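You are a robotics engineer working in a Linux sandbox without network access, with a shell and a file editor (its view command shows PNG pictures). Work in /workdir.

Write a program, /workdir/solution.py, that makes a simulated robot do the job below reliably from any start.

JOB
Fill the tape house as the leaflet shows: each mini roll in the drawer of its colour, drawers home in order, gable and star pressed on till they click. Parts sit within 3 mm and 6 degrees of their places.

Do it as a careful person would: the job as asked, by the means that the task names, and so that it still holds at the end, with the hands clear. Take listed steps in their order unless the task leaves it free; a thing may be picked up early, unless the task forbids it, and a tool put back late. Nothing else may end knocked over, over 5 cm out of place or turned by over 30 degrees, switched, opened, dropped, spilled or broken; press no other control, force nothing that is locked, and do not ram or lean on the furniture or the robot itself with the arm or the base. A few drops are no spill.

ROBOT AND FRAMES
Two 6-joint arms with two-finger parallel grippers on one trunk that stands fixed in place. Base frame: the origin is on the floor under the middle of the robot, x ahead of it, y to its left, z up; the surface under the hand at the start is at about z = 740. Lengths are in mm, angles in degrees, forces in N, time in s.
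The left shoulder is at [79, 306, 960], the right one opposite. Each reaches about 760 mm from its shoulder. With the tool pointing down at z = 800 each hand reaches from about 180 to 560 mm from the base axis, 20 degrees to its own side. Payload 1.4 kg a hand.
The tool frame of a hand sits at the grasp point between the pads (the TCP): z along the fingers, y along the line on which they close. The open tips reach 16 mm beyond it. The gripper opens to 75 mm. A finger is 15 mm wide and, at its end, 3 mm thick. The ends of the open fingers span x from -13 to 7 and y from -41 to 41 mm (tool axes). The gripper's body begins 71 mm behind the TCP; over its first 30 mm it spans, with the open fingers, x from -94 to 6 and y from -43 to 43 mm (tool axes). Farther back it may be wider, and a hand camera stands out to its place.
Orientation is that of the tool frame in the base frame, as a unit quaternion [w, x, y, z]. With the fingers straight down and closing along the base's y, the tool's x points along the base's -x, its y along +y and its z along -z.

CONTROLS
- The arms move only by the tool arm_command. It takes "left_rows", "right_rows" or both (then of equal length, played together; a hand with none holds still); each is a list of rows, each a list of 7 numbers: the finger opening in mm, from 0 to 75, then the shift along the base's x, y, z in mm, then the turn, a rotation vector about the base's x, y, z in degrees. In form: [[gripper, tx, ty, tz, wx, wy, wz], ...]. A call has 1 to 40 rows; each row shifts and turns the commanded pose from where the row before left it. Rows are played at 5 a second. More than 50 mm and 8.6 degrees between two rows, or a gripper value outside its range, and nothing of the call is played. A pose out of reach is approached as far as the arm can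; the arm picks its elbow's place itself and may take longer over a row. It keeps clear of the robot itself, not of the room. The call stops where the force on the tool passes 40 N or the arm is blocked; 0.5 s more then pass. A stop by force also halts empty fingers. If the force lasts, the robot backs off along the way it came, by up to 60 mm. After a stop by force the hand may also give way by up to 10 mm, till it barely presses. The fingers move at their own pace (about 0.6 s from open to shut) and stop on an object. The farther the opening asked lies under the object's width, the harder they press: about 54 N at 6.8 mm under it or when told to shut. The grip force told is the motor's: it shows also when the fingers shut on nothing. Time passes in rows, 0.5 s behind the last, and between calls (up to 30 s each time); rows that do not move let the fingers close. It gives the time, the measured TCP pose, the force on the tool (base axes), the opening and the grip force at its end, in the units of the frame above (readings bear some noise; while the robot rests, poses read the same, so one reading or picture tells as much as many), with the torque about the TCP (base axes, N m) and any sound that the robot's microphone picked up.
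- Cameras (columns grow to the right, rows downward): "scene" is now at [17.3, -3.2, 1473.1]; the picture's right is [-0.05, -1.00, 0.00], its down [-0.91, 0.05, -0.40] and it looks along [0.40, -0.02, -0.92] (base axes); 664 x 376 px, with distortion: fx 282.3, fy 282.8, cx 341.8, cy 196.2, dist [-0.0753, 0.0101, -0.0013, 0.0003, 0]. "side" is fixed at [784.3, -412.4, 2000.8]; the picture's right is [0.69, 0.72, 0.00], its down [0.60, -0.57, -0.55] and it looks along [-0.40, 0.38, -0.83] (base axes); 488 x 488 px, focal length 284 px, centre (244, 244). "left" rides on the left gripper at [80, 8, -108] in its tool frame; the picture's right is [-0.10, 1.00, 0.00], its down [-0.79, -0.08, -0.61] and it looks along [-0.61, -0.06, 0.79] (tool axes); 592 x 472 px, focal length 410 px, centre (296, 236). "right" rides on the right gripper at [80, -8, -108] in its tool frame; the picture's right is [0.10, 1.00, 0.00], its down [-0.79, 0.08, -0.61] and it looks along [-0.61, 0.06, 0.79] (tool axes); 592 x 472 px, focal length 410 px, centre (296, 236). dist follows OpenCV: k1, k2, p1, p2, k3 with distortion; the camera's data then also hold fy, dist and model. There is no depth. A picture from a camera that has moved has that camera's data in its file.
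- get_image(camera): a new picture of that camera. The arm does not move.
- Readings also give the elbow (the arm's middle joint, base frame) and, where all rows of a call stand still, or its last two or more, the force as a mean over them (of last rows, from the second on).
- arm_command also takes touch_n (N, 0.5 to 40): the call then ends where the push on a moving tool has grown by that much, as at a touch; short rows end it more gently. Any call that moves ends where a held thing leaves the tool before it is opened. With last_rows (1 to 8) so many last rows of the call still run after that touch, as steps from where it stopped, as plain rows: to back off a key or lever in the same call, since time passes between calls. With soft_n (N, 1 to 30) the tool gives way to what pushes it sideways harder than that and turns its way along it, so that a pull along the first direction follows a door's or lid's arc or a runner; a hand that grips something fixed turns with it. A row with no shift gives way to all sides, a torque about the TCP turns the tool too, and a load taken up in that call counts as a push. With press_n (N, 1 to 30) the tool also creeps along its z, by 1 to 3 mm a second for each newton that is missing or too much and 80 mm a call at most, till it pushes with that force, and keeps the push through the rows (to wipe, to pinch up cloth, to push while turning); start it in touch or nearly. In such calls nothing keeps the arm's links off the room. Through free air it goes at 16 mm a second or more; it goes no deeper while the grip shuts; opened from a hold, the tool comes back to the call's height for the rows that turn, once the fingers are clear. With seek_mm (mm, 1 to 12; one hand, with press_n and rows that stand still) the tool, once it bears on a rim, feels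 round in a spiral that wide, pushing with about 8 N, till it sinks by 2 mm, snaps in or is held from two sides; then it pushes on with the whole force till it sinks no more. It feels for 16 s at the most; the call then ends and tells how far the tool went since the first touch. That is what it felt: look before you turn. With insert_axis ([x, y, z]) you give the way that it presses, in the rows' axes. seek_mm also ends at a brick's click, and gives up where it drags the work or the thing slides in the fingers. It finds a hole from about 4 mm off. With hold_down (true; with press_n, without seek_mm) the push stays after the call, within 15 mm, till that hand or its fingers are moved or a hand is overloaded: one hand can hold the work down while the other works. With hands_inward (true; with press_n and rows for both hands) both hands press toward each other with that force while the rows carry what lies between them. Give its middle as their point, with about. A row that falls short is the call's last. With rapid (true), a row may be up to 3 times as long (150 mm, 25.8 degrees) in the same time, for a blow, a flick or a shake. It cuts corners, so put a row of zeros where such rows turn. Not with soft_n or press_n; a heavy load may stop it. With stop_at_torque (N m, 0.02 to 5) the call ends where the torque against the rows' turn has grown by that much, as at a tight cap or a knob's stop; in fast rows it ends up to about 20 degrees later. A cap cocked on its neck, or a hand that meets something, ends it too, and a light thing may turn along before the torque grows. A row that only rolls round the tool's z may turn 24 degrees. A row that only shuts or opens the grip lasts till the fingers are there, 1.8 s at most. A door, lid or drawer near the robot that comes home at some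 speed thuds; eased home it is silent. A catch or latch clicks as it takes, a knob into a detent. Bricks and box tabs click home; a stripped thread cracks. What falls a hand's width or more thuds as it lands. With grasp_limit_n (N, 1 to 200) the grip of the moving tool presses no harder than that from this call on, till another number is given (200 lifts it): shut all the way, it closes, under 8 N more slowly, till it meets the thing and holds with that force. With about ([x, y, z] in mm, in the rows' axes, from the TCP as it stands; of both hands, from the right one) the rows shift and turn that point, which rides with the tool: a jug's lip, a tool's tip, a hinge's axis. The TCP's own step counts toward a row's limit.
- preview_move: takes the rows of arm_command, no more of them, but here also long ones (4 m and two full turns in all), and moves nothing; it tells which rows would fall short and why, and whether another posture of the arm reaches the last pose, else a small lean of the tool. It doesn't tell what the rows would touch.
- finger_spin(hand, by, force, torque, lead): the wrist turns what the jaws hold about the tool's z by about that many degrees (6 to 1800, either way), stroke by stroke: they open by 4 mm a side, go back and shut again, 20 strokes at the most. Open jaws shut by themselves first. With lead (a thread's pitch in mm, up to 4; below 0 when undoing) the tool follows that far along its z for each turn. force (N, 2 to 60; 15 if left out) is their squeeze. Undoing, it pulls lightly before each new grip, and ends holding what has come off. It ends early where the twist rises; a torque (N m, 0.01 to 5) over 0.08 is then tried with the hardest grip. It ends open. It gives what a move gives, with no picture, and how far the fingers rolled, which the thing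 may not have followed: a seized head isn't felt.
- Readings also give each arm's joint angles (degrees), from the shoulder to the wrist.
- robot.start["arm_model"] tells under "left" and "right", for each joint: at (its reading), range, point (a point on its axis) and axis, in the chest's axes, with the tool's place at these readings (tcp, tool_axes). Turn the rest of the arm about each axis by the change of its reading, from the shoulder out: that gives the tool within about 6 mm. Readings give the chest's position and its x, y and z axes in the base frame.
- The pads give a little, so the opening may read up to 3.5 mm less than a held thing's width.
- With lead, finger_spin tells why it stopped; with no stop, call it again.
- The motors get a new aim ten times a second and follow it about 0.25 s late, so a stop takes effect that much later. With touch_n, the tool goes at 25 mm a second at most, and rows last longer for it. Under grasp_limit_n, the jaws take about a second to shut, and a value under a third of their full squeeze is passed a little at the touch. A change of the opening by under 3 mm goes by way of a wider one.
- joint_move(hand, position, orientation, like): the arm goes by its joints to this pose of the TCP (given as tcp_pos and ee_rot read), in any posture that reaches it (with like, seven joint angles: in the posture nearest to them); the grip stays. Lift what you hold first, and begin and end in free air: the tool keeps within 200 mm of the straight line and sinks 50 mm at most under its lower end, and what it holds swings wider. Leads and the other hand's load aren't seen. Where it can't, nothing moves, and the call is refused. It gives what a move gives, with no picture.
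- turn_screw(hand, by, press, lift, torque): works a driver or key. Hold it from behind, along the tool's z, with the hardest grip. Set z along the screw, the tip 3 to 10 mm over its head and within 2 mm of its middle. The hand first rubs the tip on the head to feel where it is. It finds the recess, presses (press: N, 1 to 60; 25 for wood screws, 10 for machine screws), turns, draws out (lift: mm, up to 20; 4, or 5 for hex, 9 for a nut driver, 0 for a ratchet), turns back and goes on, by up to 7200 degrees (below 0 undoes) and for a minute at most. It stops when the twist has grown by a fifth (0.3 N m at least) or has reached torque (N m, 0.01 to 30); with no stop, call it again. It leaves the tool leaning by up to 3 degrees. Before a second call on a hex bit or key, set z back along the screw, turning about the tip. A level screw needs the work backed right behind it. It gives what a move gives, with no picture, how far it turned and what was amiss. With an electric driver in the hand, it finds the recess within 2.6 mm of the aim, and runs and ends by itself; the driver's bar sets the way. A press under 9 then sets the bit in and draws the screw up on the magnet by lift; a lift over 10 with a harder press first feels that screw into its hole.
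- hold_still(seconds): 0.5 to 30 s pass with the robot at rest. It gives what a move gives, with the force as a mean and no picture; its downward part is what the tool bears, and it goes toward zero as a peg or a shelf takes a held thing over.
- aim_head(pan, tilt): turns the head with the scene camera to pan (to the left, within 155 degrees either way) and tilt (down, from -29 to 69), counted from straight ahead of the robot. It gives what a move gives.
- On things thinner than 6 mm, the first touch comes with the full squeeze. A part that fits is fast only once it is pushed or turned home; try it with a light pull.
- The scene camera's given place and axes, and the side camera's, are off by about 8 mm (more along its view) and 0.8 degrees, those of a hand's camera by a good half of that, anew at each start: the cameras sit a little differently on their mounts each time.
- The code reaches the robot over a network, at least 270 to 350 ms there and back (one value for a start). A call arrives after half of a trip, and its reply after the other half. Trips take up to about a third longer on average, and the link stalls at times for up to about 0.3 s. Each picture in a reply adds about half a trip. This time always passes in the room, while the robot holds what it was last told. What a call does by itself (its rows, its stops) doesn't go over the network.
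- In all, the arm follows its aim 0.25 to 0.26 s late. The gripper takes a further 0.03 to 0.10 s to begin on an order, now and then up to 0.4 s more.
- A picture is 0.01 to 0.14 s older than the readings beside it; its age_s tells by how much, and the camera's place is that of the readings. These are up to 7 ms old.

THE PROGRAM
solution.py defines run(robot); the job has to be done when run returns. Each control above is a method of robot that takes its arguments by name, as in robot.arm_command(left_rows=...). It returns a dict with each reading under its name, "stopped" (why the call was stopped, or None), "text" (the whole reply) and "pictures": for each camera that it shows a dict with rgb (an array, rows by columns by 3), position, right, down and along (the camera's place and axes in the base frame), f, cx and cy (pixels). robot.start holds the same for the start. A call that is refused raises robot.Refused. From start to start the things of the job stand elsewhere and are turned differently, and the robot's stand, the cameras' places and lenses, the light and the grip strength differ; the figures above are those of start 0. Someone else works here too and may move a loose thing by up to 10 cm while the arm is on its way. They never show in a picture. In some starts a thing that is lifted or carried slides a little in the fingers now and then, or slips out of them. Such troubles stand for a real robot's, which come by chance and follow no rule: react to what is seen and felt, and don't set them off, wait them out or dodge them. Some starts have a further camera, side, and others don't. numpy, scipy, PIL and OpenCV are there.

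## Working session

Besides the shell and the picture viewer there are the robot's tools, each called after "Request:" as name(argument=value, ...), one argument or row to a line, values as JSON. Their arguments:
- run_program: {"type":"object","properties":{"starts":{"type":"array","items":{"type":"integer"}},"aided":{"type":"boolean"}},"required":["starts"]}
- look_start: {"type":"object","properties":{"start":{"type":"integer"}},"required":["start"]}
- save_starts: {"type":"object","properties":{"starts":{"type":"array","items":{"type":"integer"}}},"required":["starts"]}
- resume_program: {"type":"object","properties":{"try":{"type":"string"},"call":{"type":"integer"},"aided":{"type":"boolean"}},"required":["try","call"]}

Start 0 reads:
t: 0.0
left_tcp_pos: [303.1, 395.6, 985.3]
left_ee_rot: [-0.002, -0.003, 1.0, 0.005]
left_ft_force: [-0.1, -0.6, 0.3]
left_wrist_torque: [0.01, 0.0, 0.03]
left_gripper_width: 75.1
left_grip_force: 0.0
left_joint angles: [-18.0, 6.7, 0.0, 96.3, 77.0, 90.7, -17.8]
left_elbow: [110.2, 315.5, 1221.5]
right_tcp_pos: [206.4, -517.3, 1029.1]
right_ee_rot: [0.002, 0.004, 1.0, -0.003]
right_ft_force: [-0.6, -0.2, -0.5]
right_wrist_torque: [0.0, 0.0, 0.01]
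right_gripper_width: 75.0
right_grip_force: 0.0
right_joint angles: [-48.8, 4.2, 0.0, 89.0, 86.3, 90.1, -48.4]
right_elbow: [85.7, -328.9, 1221.4]
chest position: [0.1, 0.1, 960.1]
chest axes: [[1.0, 0.0, 0.0], [0.0, 1.0, 0.0], [0.0, 0.0, 1.0]]
head pan, tilt: [-2.9, 66.3]
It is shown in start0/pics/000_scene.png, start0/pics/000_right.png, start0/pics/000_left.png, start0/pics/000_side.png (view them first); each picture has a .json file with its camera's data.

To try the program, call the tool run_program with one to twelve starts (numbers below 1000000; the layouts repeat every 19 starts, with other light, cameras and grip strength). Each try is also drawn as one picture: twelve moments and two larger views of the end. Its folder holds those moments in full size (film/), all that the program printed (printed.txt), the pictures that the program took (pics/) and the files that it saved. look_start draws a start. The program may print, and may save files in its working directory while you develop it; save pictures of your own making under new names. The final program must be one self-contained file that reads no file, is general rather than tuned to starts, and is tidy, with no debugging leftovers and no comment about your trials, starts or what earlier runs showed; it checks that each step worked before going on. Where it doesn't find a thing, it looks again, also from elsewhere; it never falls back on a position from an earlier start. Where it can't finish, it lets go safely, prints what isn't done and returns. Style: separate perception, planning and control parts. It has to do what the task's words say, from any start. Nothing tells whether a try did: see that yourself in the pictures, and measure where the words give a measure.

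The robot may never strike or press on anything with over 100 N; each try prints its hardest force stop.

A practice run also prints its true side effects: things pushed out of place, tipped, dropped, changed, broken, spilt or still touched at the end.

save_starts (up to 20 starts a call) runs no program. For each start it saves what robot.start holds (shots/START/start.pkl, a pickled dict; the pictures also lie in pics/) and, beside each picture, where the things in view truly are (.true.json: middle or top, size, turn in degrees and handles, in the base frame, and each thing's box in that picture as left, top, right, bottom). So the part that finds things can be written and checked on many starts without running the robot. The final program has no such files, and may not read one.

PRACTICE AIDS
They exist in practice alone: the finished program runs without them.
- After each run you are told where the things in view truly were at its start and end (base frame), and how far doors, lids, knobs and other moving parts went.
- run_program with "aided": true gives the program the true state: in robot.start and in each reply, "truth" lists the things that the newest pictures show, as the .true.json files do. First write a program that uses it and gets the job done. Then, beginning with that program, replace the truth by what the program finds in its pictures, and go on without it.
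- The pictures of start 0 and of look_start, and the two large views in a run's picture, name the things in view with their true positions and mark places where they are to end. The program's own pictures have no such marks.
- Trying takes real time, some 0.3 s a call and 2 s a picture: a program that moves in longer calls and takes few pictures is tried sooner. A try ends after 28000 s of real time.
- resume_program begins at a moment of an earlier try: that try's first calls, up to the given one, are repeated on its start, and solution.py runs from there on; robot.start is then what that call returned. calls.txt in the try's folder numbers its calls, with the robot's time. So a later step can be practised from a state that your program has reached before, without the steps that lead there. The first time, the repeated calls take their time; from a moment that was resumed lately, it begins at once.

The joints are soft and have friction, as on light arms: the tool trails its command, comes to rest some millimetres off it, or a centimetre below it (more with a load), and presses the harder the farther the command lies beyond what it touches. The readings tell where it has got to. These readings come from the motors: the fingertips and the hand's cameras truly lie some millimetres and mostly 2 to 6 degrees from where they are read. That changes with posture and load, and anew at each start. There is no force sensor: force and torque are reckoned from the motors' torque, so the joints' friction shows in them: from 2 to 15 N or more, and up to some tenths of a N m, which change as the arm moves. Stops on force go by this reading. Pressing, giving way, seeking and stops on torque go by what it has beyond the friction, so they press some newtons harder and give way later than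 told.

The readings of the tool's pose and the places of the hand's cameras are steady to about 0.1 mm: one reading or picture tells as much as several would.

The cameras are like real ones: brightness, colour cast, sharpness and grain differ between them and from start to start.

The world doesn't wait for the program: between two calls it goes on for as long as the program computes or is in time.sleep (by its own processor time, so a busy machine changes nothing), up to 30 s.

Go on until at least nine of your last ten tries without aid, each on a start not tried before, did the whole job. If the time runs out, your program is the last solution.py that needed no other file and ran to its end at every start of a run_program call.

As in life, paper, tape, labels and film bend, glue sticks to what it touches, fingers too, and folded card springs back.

```bash
cd /workdir; ls -laR . | head -50; for f in start0/pics/*.json; do echo $f; cat $f; echo; done; nproc; free -g; python3 -c "import cv2, scipy, numpy; print(cv2.__version__, scipy.__version__, numpy.__version__)"
```

```text
.:
total 16
drwxr-xr-x  4 agent agent 4096 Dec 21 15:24 .
drwxr-xr-x 22 root  root  4096 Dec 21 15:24 ..
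drwxr-xr-x  2 agent agent 4096 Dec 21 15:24 pics
drwxr-xr-x  3 agent agent 4096 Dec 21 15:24 start0

./pics:
total 8
drwxr-xr-x 2 agent agent 4096 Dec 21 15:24 .
drwxr-xr-x 4 agent agent 4096 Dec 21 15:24 ..

./start0:
total 12
drwxr-xr-x 3 agent agent 4096 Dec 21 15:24 .
drwxr-xr-x 4 agent agent 4096 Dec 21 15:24 ..
drwxr-xr-x 2 agent agent 4096 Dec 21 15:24 pics

./start0/pics:
total 1388
drwxr-xr-x 2 agent agent   4096 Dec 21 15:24 .
drwxr-xr-x 3 agent agent   4096 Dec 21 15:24 ..
-rw-r--r-- 1 agent agent    197 Jan  1  1970 000_left.json
-rw-r--r-- 1 agent agent 328896 Jan  1  1970 000_left.png
-rw-r--r-- 1 agent agent    198 Jan  1  1970 000_right.json
-rw-r--r-- 1 agent agent 317232 Jan  1  1970 000_right.png
-rw-r--r-- 1 agent agent    274 Jan  1  1970 000_scene.json
-rw-r--r-- 1 agent agent 334002 Jan  1  1970 000_scene.png
-rw-r--r-- 1 agent agent    195 Jan  1  1970 000_side.json
-rw-r--r-- 1 agent agent 409195 Jan  1  1970 000_side.png
start0/pics/000_left.json
{"position": [224.4, 401.7, 1093.9], "right": [0.0931, 0.9956, 0.0115], "down": [0.7904, -0.0809, 0.6072], "along": [0.6055, -0.0474, -0.7944], "f": 409.5, "cx": 296.0, "cy": 236.0, "age_s": 0.109}
start0/pics/000_right.json
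{"position": [125.8, -523.7, 1136.7], "right": [-0.0902, 0.9959, -0.0067], "down": [0.7851, 0.0753, 0.6148], "along": [0.6127, 0.0501, -0.7887], "f": 409.5, "cx": 296.0, "cy": 236.0, "age_s": 0.105}
start0/pics/000_scene.json
{"position": [17.3, -3.2, 1473.1], "right": [-0.0508, -0.9987, 0.0], "down": [-0.9142, 0.0465, -0.4026], "along": [0.4021, -0.0205, -0.9154], "f": 282.3, "cx": 341.8, "cy": 196.2, "fy": 282.8, "dist": [-0.0753, 0.0101, -0.0013, 0.0003, 0], "model": "radial", "age_s": 0.111}
start0/pics/000_side.json
{"position": [784.3, -412.4, 2000.8], "right": [0.6894, 0.7244, 0.0], "down": [0.6032, -0.5741, -0.5536], "along": [-0.401, 0.3817, -0.8328], "f": 284.1, "cx": 244.0, "cy": 244.0, "age_s": 0.116}
2
               total        used        free      shared  buff/cache   available
Mem:               3           0           3           0           0           3
Swap:              0           0           0
4.12.0 1.16.1 2.3.5
```

View /workdir/start0/pics/000_scene.png

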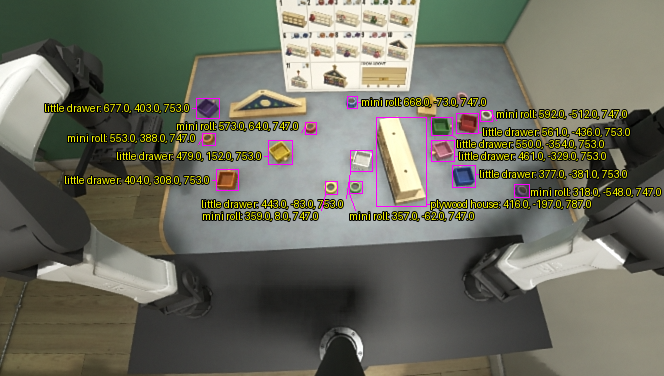

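View /workdir/start0/pics/000_right.png

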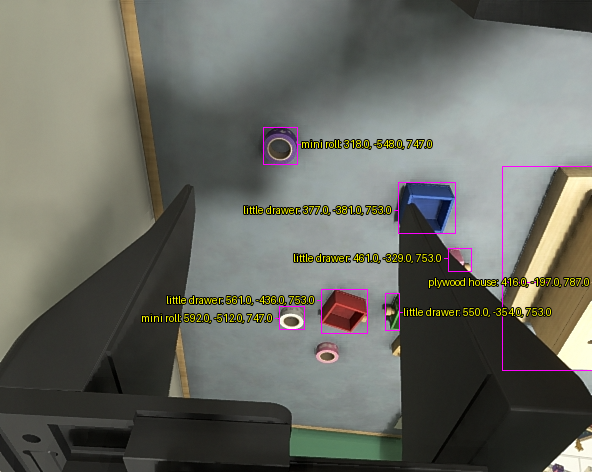

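View /workdir/start0/pics/000_left.png

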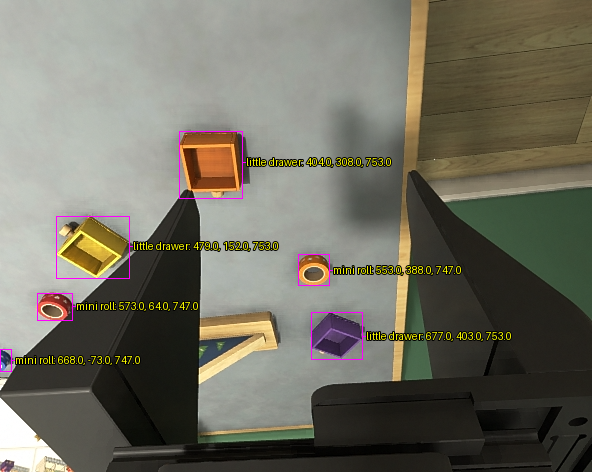

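View /workdir/start0/pics/000_side.png

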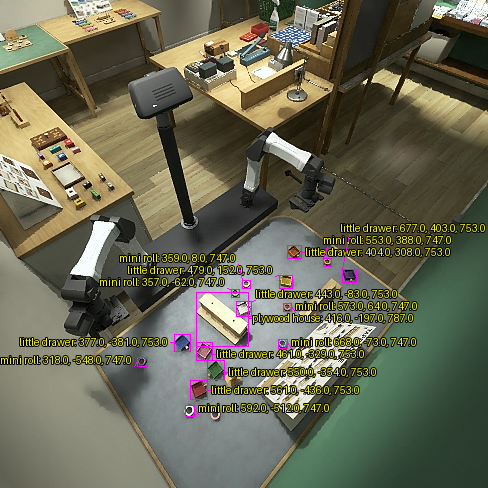

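Request:
save_starts(
  starts=[0,1,2,3,4,5,6,7,8,9,10,11,12,13,14,15,16,17,18],
)

```text
shots/0: start.pkl, pics/000_scene.true.json, pics/000_right.true.json, pics/000_left.true.json, pics/000_side.true.json
shots/1: start.pkl, pics/000_scene.true.json, pics/000_right.true.json, pics/000_left.true.json, pics/000_side.true.json
shots/2: start.pkl, pics/000_scene.true.json, pics/000_right.true.json, pics/000_left.true.json, pics/000_side.true.json
shots/3: start.pkl, pics/000_scene.true.json, pics/000_right.true.json, pics/000_left.true.json, pics/000_side.true.json
shots/4: start.pkl, pics/000_scene.true.json, pics/000_right.true.json, pics/000_left.true.json, pics/000_side.true.json
shots/5: start.pkl, pics/000_scene.true.json, pics/000_right.true.json, pics/000_left.true.json, pics/000_side.true.json
shots/6: start.pkl, pics/000_scene.true.json, pics/000_right.true.json, pics/000_left.true.json, pics/000_side.true.json
shots/7: start.pkl, pics/000_scene.true.json, pics/000_right.true.json, pics/000_left.true.json, pics/000_side.true.json
shots/8: start.pkl, pics/000_scene.true.json, pics/000_right.true.json, pics/000_left.true.json, pics/000_side.true.json
shots/9: start.pkl, pics/000_scene.true.json, pics/000_right.true.json, pics/000_left.true.json, pics/000_side.true.json
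shots/10: start.pkl, pics/000_scene.true.json, pics/000_right.true.json, pics/000_left.true.json, pics/000_side.true.json
shots/11: start.pkl, pics/000_scene.true.json, pics/000_right.true.json, pics/000_left.true.json, pics/000_side.true.json
shots/12: start.pkl, pics/000_scene.true.json, pics/000_right.true.json, pics/000_left.true.json, pics/000_side.true.json
shots/13: start.pkl, pics/000_scene.true.json, pics/000_right.true.json, pics/000_left.true.json, pics/000_side.true.json
shots/14: start.pkl, pics/000_scene.true.json, pics/000_right.true.json, pics/000_left.true.json, pics/000_side.true.json
shots/15: start.pkl, pics/000_scene.true.json, pics/000_right.true.json, pics/000_left.true.json, pics/000_side.true.json
shots/16: start.pkl, pics/000_scene.true.json, pics/000_right.true.json, pics/000_left.true.json, pics/000_side.true.json
shots/17: start.pkl, pics/000_scene.true.json, pics/000_right.true.json, pics/000_left.true.json, pics/000_side.true.json
shots/18: start.pkl, pics/000_scene.true.json, pics/000_right.true.json, pics/000_left.true.json, pics/000_side.true.json
```

```bash
cd /workdir; ls shots/0 shots/0/pics; cat shots/0/pics/000_scene.true.json; echo; python3 -c "
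import pickle
s=pickle.load(open('shots/0/start.pkl','rb'))
for k,v in s.items():
    if k=='pictures':
        for c,p in v.items(): print(c,{a:(b if a!='rgb' else b.shape) for a,b in p.items()})
    else: print(k,repr(v))
"
```

```text
shots/0:
pics
start.pkl

shots/0/pics:
000_left.json
000_left.png
000_left.true.json
000_right.json
000_right.png
000_right.true.json
000_scene.json
000_scene.png
000_scene.true.json
000_side.json
000_side.png
000_side.true.json
{"time_s": 0.0, "things": [{"name": "plywood house", "centre": [416.0, -197.0, 787.0], "size": [229.0, 86.0, 94.0], "yaw": -172.0, "tilt": 0, "foot_top_z": [740.0, 834.0], "box": [376, 117, 426, 206]}, {"name": "little drawer", "centre": [561.0, -436.0, 753.0], "size": [48.0, 60.0, 26.0], "yaw": 163.0, "tilt": 0, "foot_top_z": [740.0, 766.0], "box": [456, 113, 478, 133]}, {"name": "mini roll", "centre": [573.0, 64.0, 747.0], "size": [35.0, 35.0, 15.0], "yaw": -144.0, "tilt": 0, "foot_top_z": [740.0, 755.0], "box": [305, 122, 316, 134]}, {"name": "little drawer", "centre": [443.0, -83.0, 753.0], "size": [48.0, 60.0, 26.0], "yaw": 162.0, "tilt": 0, "foot_top_z": [740.0, 766.0], "box": [350, 150, 372, 171]}, {"name": "mini roll", "centre": [592.0, -512.0, 747.0], "size": [35.0, 35.0, 15.0], "yaw": -65.0, "tilt": 0, "foot_top_z": [740.0, 755.0], "box": [480, 110, 492, 121]}, {"name": "little drawer", "centre": [550.0, -354.0, 753.0], "size": [48.0, 60.0, 26.0], "yaw": -2.0, "tilt": 0, "foot_top_z": [740.0, 766.0], "box": [431, 117, 452, 135]}, {"name": "mini roll", "centre": [357.0, -62.0, 747.0], "size": [35.0, 35.0, 15.0], "yaw": -58.0, "tilt": 0, "foot_top_z": [740.0, 755.0], "box": [349, 181, 362, 193]}, {"name": "little drawer", "centre": [479.0, 152.0, 753.0], "size": [48.0, 60.0, 26.0], "yaw": -55.0, "tilt":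 0, "foot_top_z": [740.0, 766.0], "box": [268, 140, 292, 164]}, {"name": "mini roll", "centre": [359.0, 8.0, 747.0], "size": [35.0, 35.0, 15.0], "yaw": -136.0, "tilt": 0, "foot_top_z": [740.0, 755.0], "box": [325, 181, 337, 194]}, {"name": "little drawer", "centre": [377.0, -381.0, 753.0], "size": [48.0, 60.0, 26.0], "yaw": 93.0, "tilt": 0, "foot_top_z": [740.0, 766.0], "box": [452, 165, 475, 187]}, {"name": "mini roll", "centre": [668.0, -73.0, 747.0], "size": [35.0, 35.0, 15.0], "yaw": -14.0, "tilt": 0, "foot_top_z": [740.0, 755.0], "box": [347, 96, 357, 108]}, {"name": "little drawer", "centre": [404.0, 308.0, 753.0], "size": [48.0, 60.0, 26.0], "yaw": 84.0, "tilt": 0, "foot_top_z": [740.0, 766.0], "box": [216, 169, 238, 190]}, {"name": "mini roll", "centre": [553.0, 388.0, 747.0], "size": [35.0, 35.0, 15.0], "yaw": -67.0, "tilt": 0, "foot_top_z": [740.0, 755.0], "box": [202, 133, 215, 145]}, {"name": "little drawer", "centre": [677.0, 403.0, 753.0], "size": [48.0, 60.0, 26.0], "yaw": 53.0, "tilt": 0, "foot_top_z": [740.0, 766.0], "box": [196, 98, 219, 118]}, {"name": "mini roll", "centre": [318.0, -548.0, 747.0], "size": [35.0, 35.0, 15.0], "yaw": -20.0, "tilt": 0, "foot_top_z": [740.0, 755.0], "box": [514, 184, 529, 197]}, {"name": "little drawer", "centre": [461.0, -329.0, 753.0], "size": [48.0, 60.0, 26.0], "yaw": -165.0, "tilt": 0, "foot_top_z": [740.0, 766.0], "box": [431, 140, 454, 161]}]}
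stopped None
text 't: 0.0\nleft_tcp_pos: [303.1, 395.6, 985.3]\nleft_ee_rot: [-0.002, -0.003, 1.0, 0.005]\nleft_ft_force: [-0.1, -0.6, 0.3]\nleft_wrist_torque: [0.01, 0.0, 0.03]\nleft_gripper_width: 75.1\nleft_grip_force: 0.0\nleft_joint angles: [-18.0, 6.7, 0.0, 96.3, 77.0, 90.7, -17.8]\nleft_elbow: [110.2, 315.5, 1221.5]\nright_tcp_pos: [206.4, -517.3, 1029.1]\nright_ee_rot: [0.002, 0.004, 1.0, -0.003]\nright_ft_force: [-0.6, -0.2, -0.5]\nright_wrist_torque: [0.0, 0.0, 0.01]\nright_gripper_width: 75.0\nright_grip_force: 0.0\nright_joint angles: [-48.8, 4.2, 0.0, 89.0, 86.3, 90.1, -48.4]\nright_elbow: [85.7, -328.9, 1221.4]\nchest position: [0.1, 0.1, 960.1]\nchest axes: [[1.0, 0.0, 0.0], [0.0, 1.0, 0.0], [0.0, 0.0, 1.0]]\nhead pan, tilt: [-2.9, 66.3]'
t 0.0
left_tcp_pos [303.1, 395.6, 985.3]
left_ee_rot [-0.002, -0.003, 1.0, 0.005]
left_ft_force [-0.1, -0.6, 0.3]
left_wrist_torque [0.01, 0.0, 0.03]
left_gripper_width 75.1
left_grip_force 0.0
left_joint angles [-18.0, 6.7, 0.0, 96.3, 77.0, 90.7, -17.8]
left_elbow [110.2, 315.5, 1221.5]
right_tcp_pos [206.4, -517.3, 1029.1]
right_ee_rot [0.002, 0.004, 1.0, -0.003]
right_ft_force [-0.6, -0.2, -0.5]
right_wrist_torque [0.0, 0.0, 0.01]
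right_gripper_width 75.0
right_grip_force 0.0
right_joint angles [-48.8, 4.2, 0.0, 89.0, 86.3, 90.1, -48.4]
right_elbow [85.7, -328.9, 1221.4]
chest position [0.1, 0.1, 960.1]
chest axes [[1.0, 0.0, 0.0], [0.0, 1.0, 0.0], [0.0, 0.0, 1.0]]
head pan, tilt [-2.9, 66.3]
scene {'position': array([  17.3,   -3.2, 1473.1]), 'right': array([-0.0508, -0.9987,  0.    ]), 'down': array([-0.9142,  0.0465, -0.4026]), 'along': array([ 0.4021, -0.0205, -0.9154]), 'f': 282.3, 'cx': 341.8, 'cy': 196.2, 'fy': 282.8, 'dist': array([-0.0753,  0.0101, -0.0013,  0.0003,  0.    ]), 'model': 'radial', 'age_s': 0.111, 'rgb': (376, 664, 3)}
right {'position': array([ 125.8, -523.7, 1136.7]), 'right': array([-0.0902,  0.9959, -0.0067]), 'down': array([0.7851, 0.0753, 0.6148]), 'along': array([ 0.6127,  0.0501, -0.7887]), 'f': 409.5, 'cx': 296.0, 'cy': 236.0, 'age_s': 0.105, 'rgb': (472, 592, 3)}
left {'position': array([ 224.4,  401.7, 1093.9]), 'right': array([0.0931, 0.9956, 0.0115]), 'down': array([ 0.7904, -0.0809,  0.6072]), 'along': array([ 0.6055, -0.0474, -0.7944]), 'f': 409.5, 'cx': 296.0, 'cy': 236.0, 'age_s': 0.109, 'rgb': (472, 592, 3)}
side {'position': array([ 784.3, -412.4, 2000.8]), 'right': array([0.6894, 0.7244, 0.    ]), 'down': array([ 0.6032, -0.5741, -0.5536]), 'along': array([-0.401 ,  0.3817, -0.8328]), 'f': 284.1, 'cx': 244.0, 'cy': 244.0, 'age_s': 0.116, 'rgb': (488, 488, 3)}
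arm_model {'left': {'at': [-18.03, 6.68, 0.0, 96.34, 77.03, 90.67, -17.78], 'range': [[-148.0, 173.0], [-88.0, 118.0], [0.0, 0.0], [2.0, 175.0], [-88.0, 88.0], [2.0, 178.0], [-118.0, 118.0]], 'point': [[60.0, 300.0, -40.9], [79.0, 306.2, 0.0], [79.0, 306.2, 0.0], [108.2, 315.7, 262.2], [348.1, 393.7, 265.5], [385.6, 406.0, 191.4], [347.8, 394.1, 156.2]], 'axis': [[0.0, 0.0, -1.0], [-0.3095, 0.9509, 0.0], [0.0, 0.0, 0.0], [-0.3095, 0.9509, 0.0], [-0.3095, 0.9509, 0.0], [0.9509, 0.3095, -0.0008], [0.0044, -0.0109, 0.9999]], 'slides': [False, False, False, False, False, False, False], 'tcp': [303.3, 395.4, 25.4], 'tool_axes': [[-1.0, -0.0044, 0.0044], [-0.0044, 0.9999, 0.011], [-0.0044, 0.0109, -0.9999]]}, 'right': {'at': [-48.79, 4.18, 0.0, 89.03, 86.32, 90.09, -48.37], 'range': [[-148.0, 173.0], [-88.0, 118.0], [0.0, 0.0], [2.0, 175.0], [-88.0, 88.0], [2.0, 178.0], [-118.0, 118.0]], 'point': [[60.0, -300.0, -40.9], [73.2, -315.0, 0.0], [73.2, -315.0, 0.0], [85.9, -329.5, 263.3], [249.2, -516.1, 309.5], [275.6, -546.2, 235.8], [249.8, -516.8, 200.2]], 'axis': [[0.0, 0.0, 1.0], [0.7523, 0.6588, 0.0], [0.0, 0.0, 0.0], [0.7523, 0.6588, 0.0], [0.7523, 0.6588, 0.0], [-0.6588, 0.7523, -0.0083], [0.0043, -0.0072, -1.0]], 'slides': [False, False, False, False, False, False, False], 'tcp': [206.3, -517.4, 69.0], 'tool_axes': [[-1.0, 0.0073, -0.0044], [0.0073, 0.9999, -0.0072], [0.0043, -0.0072, -1.0]]}}
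```

```bash
cd /workdir; mkdir -p v; python3 -c "
import cv2,numpy as np
im=cv2.imread('shots/0/pics/000_scene.png')
cv2.imwrite('v/a.png',cv2.resize(im[0:260,150:600],None,fx=4,fy=4,interpolation=cv2.INTER_CUBIC))
"
```

```text
(no output)
```

View /workdir/v/a.png

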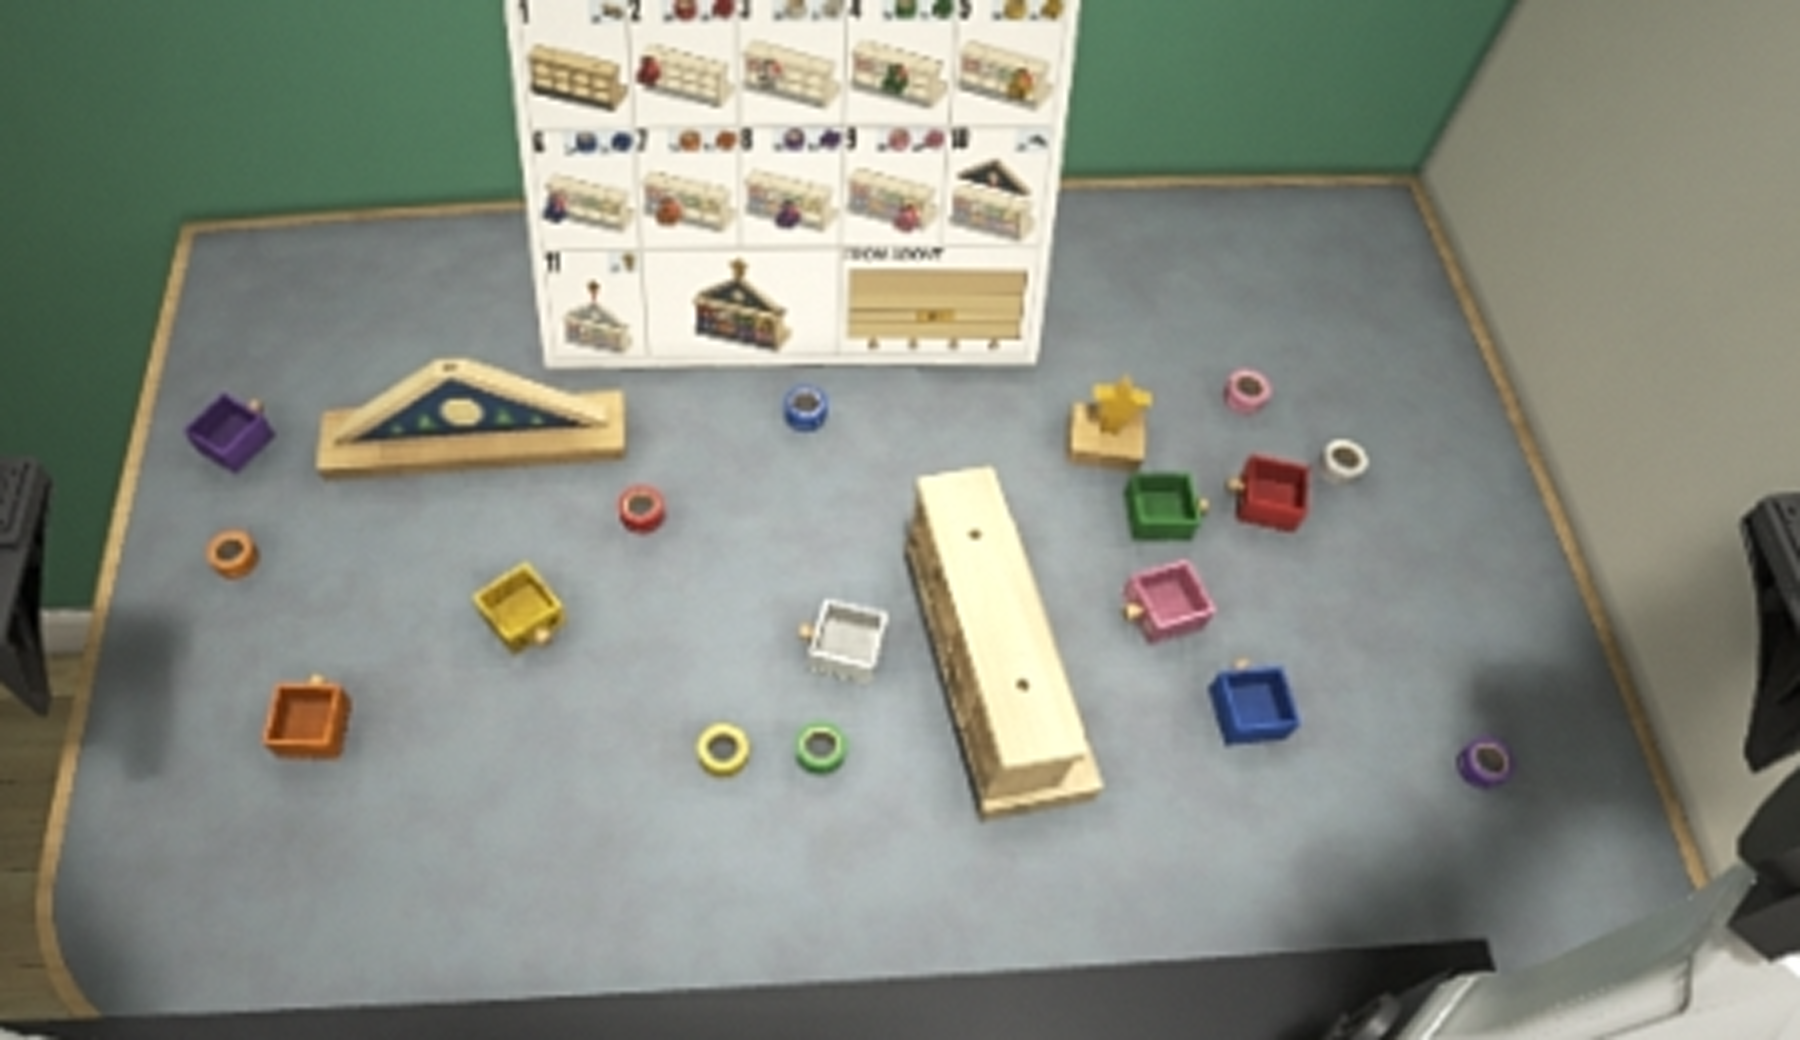

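```bash
cd /workdir; python3 -c "
import cv2,numpy as np
for k in range(4):
    ims=[]
    for i in range(k*6,k*6+6):
        if i<19:
            im=cv2.imread(f'shots/{i}/pics/000_scene.png')
            im=cv2.resize(im[0:290,90:620],None,fx=1.7,fy=1.7,interpolation=cv2.INTER_CUBIC)
            cv2.putText(im,str(i),(10,30),0,1,(0,255,255),2)
        else: im=np.zeros_like(ims[0])
        ims.append(im)
    cv2.imwrite(f'v/m{k}.png',np.vstack([np.hstack(ims[j:j+2]) for j in (0,2,4)]))
"
python3 -c "
import json,pickle
for i in range(19):
    t=json.load(open(f'/workdir/shots/{i}/pics/000_scene.true.json'))
    s=pickle.load(open(f'/workdir/shots/{i}/start.pkl','rb'))
    names=[x['name'] for x in t['things']]
    h=[x for x in t['things'] if x['name']=='plywood house']
    print(i,{n:names.count(n) for n in set(names)},h[0]['centre'],h[0]['yaw'],h[0]['size'],s['head pan, tilt'],s['chest position'],list(s['pictures']), s['left_tcp_pos'],s['right_tcp_pos'])
"
```

```text
0 {'mini roll': 7, 'little drawer': 8, 'plywood house': 1} [416.0, -197.0, 787.0] -172.0 [229.0, 86.0, 94.0] [-2.9, 66.3] [0.1, 0.1, 960.1] ['scene', 'right', 'left', 'side'] [303.1, 395.6, 985.3] [206.4, -517.3, 1029.1]Traceback (most recent call last):
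  File "<string>", line 8, in <module>
    print(i,{n:names.count(n) for n in set(names)},h[0]['centre'],h[0]['yaw'],h[0]['size'],s['head pan, tilt'],s['chest position'],list(s['pictures']), s['left_tcp_pos'],s['right_tcp_pos'])
                                                                                           ~^^^^^^^^^^^^^^^^^^
KeyError: 'head pan, tilt'
```

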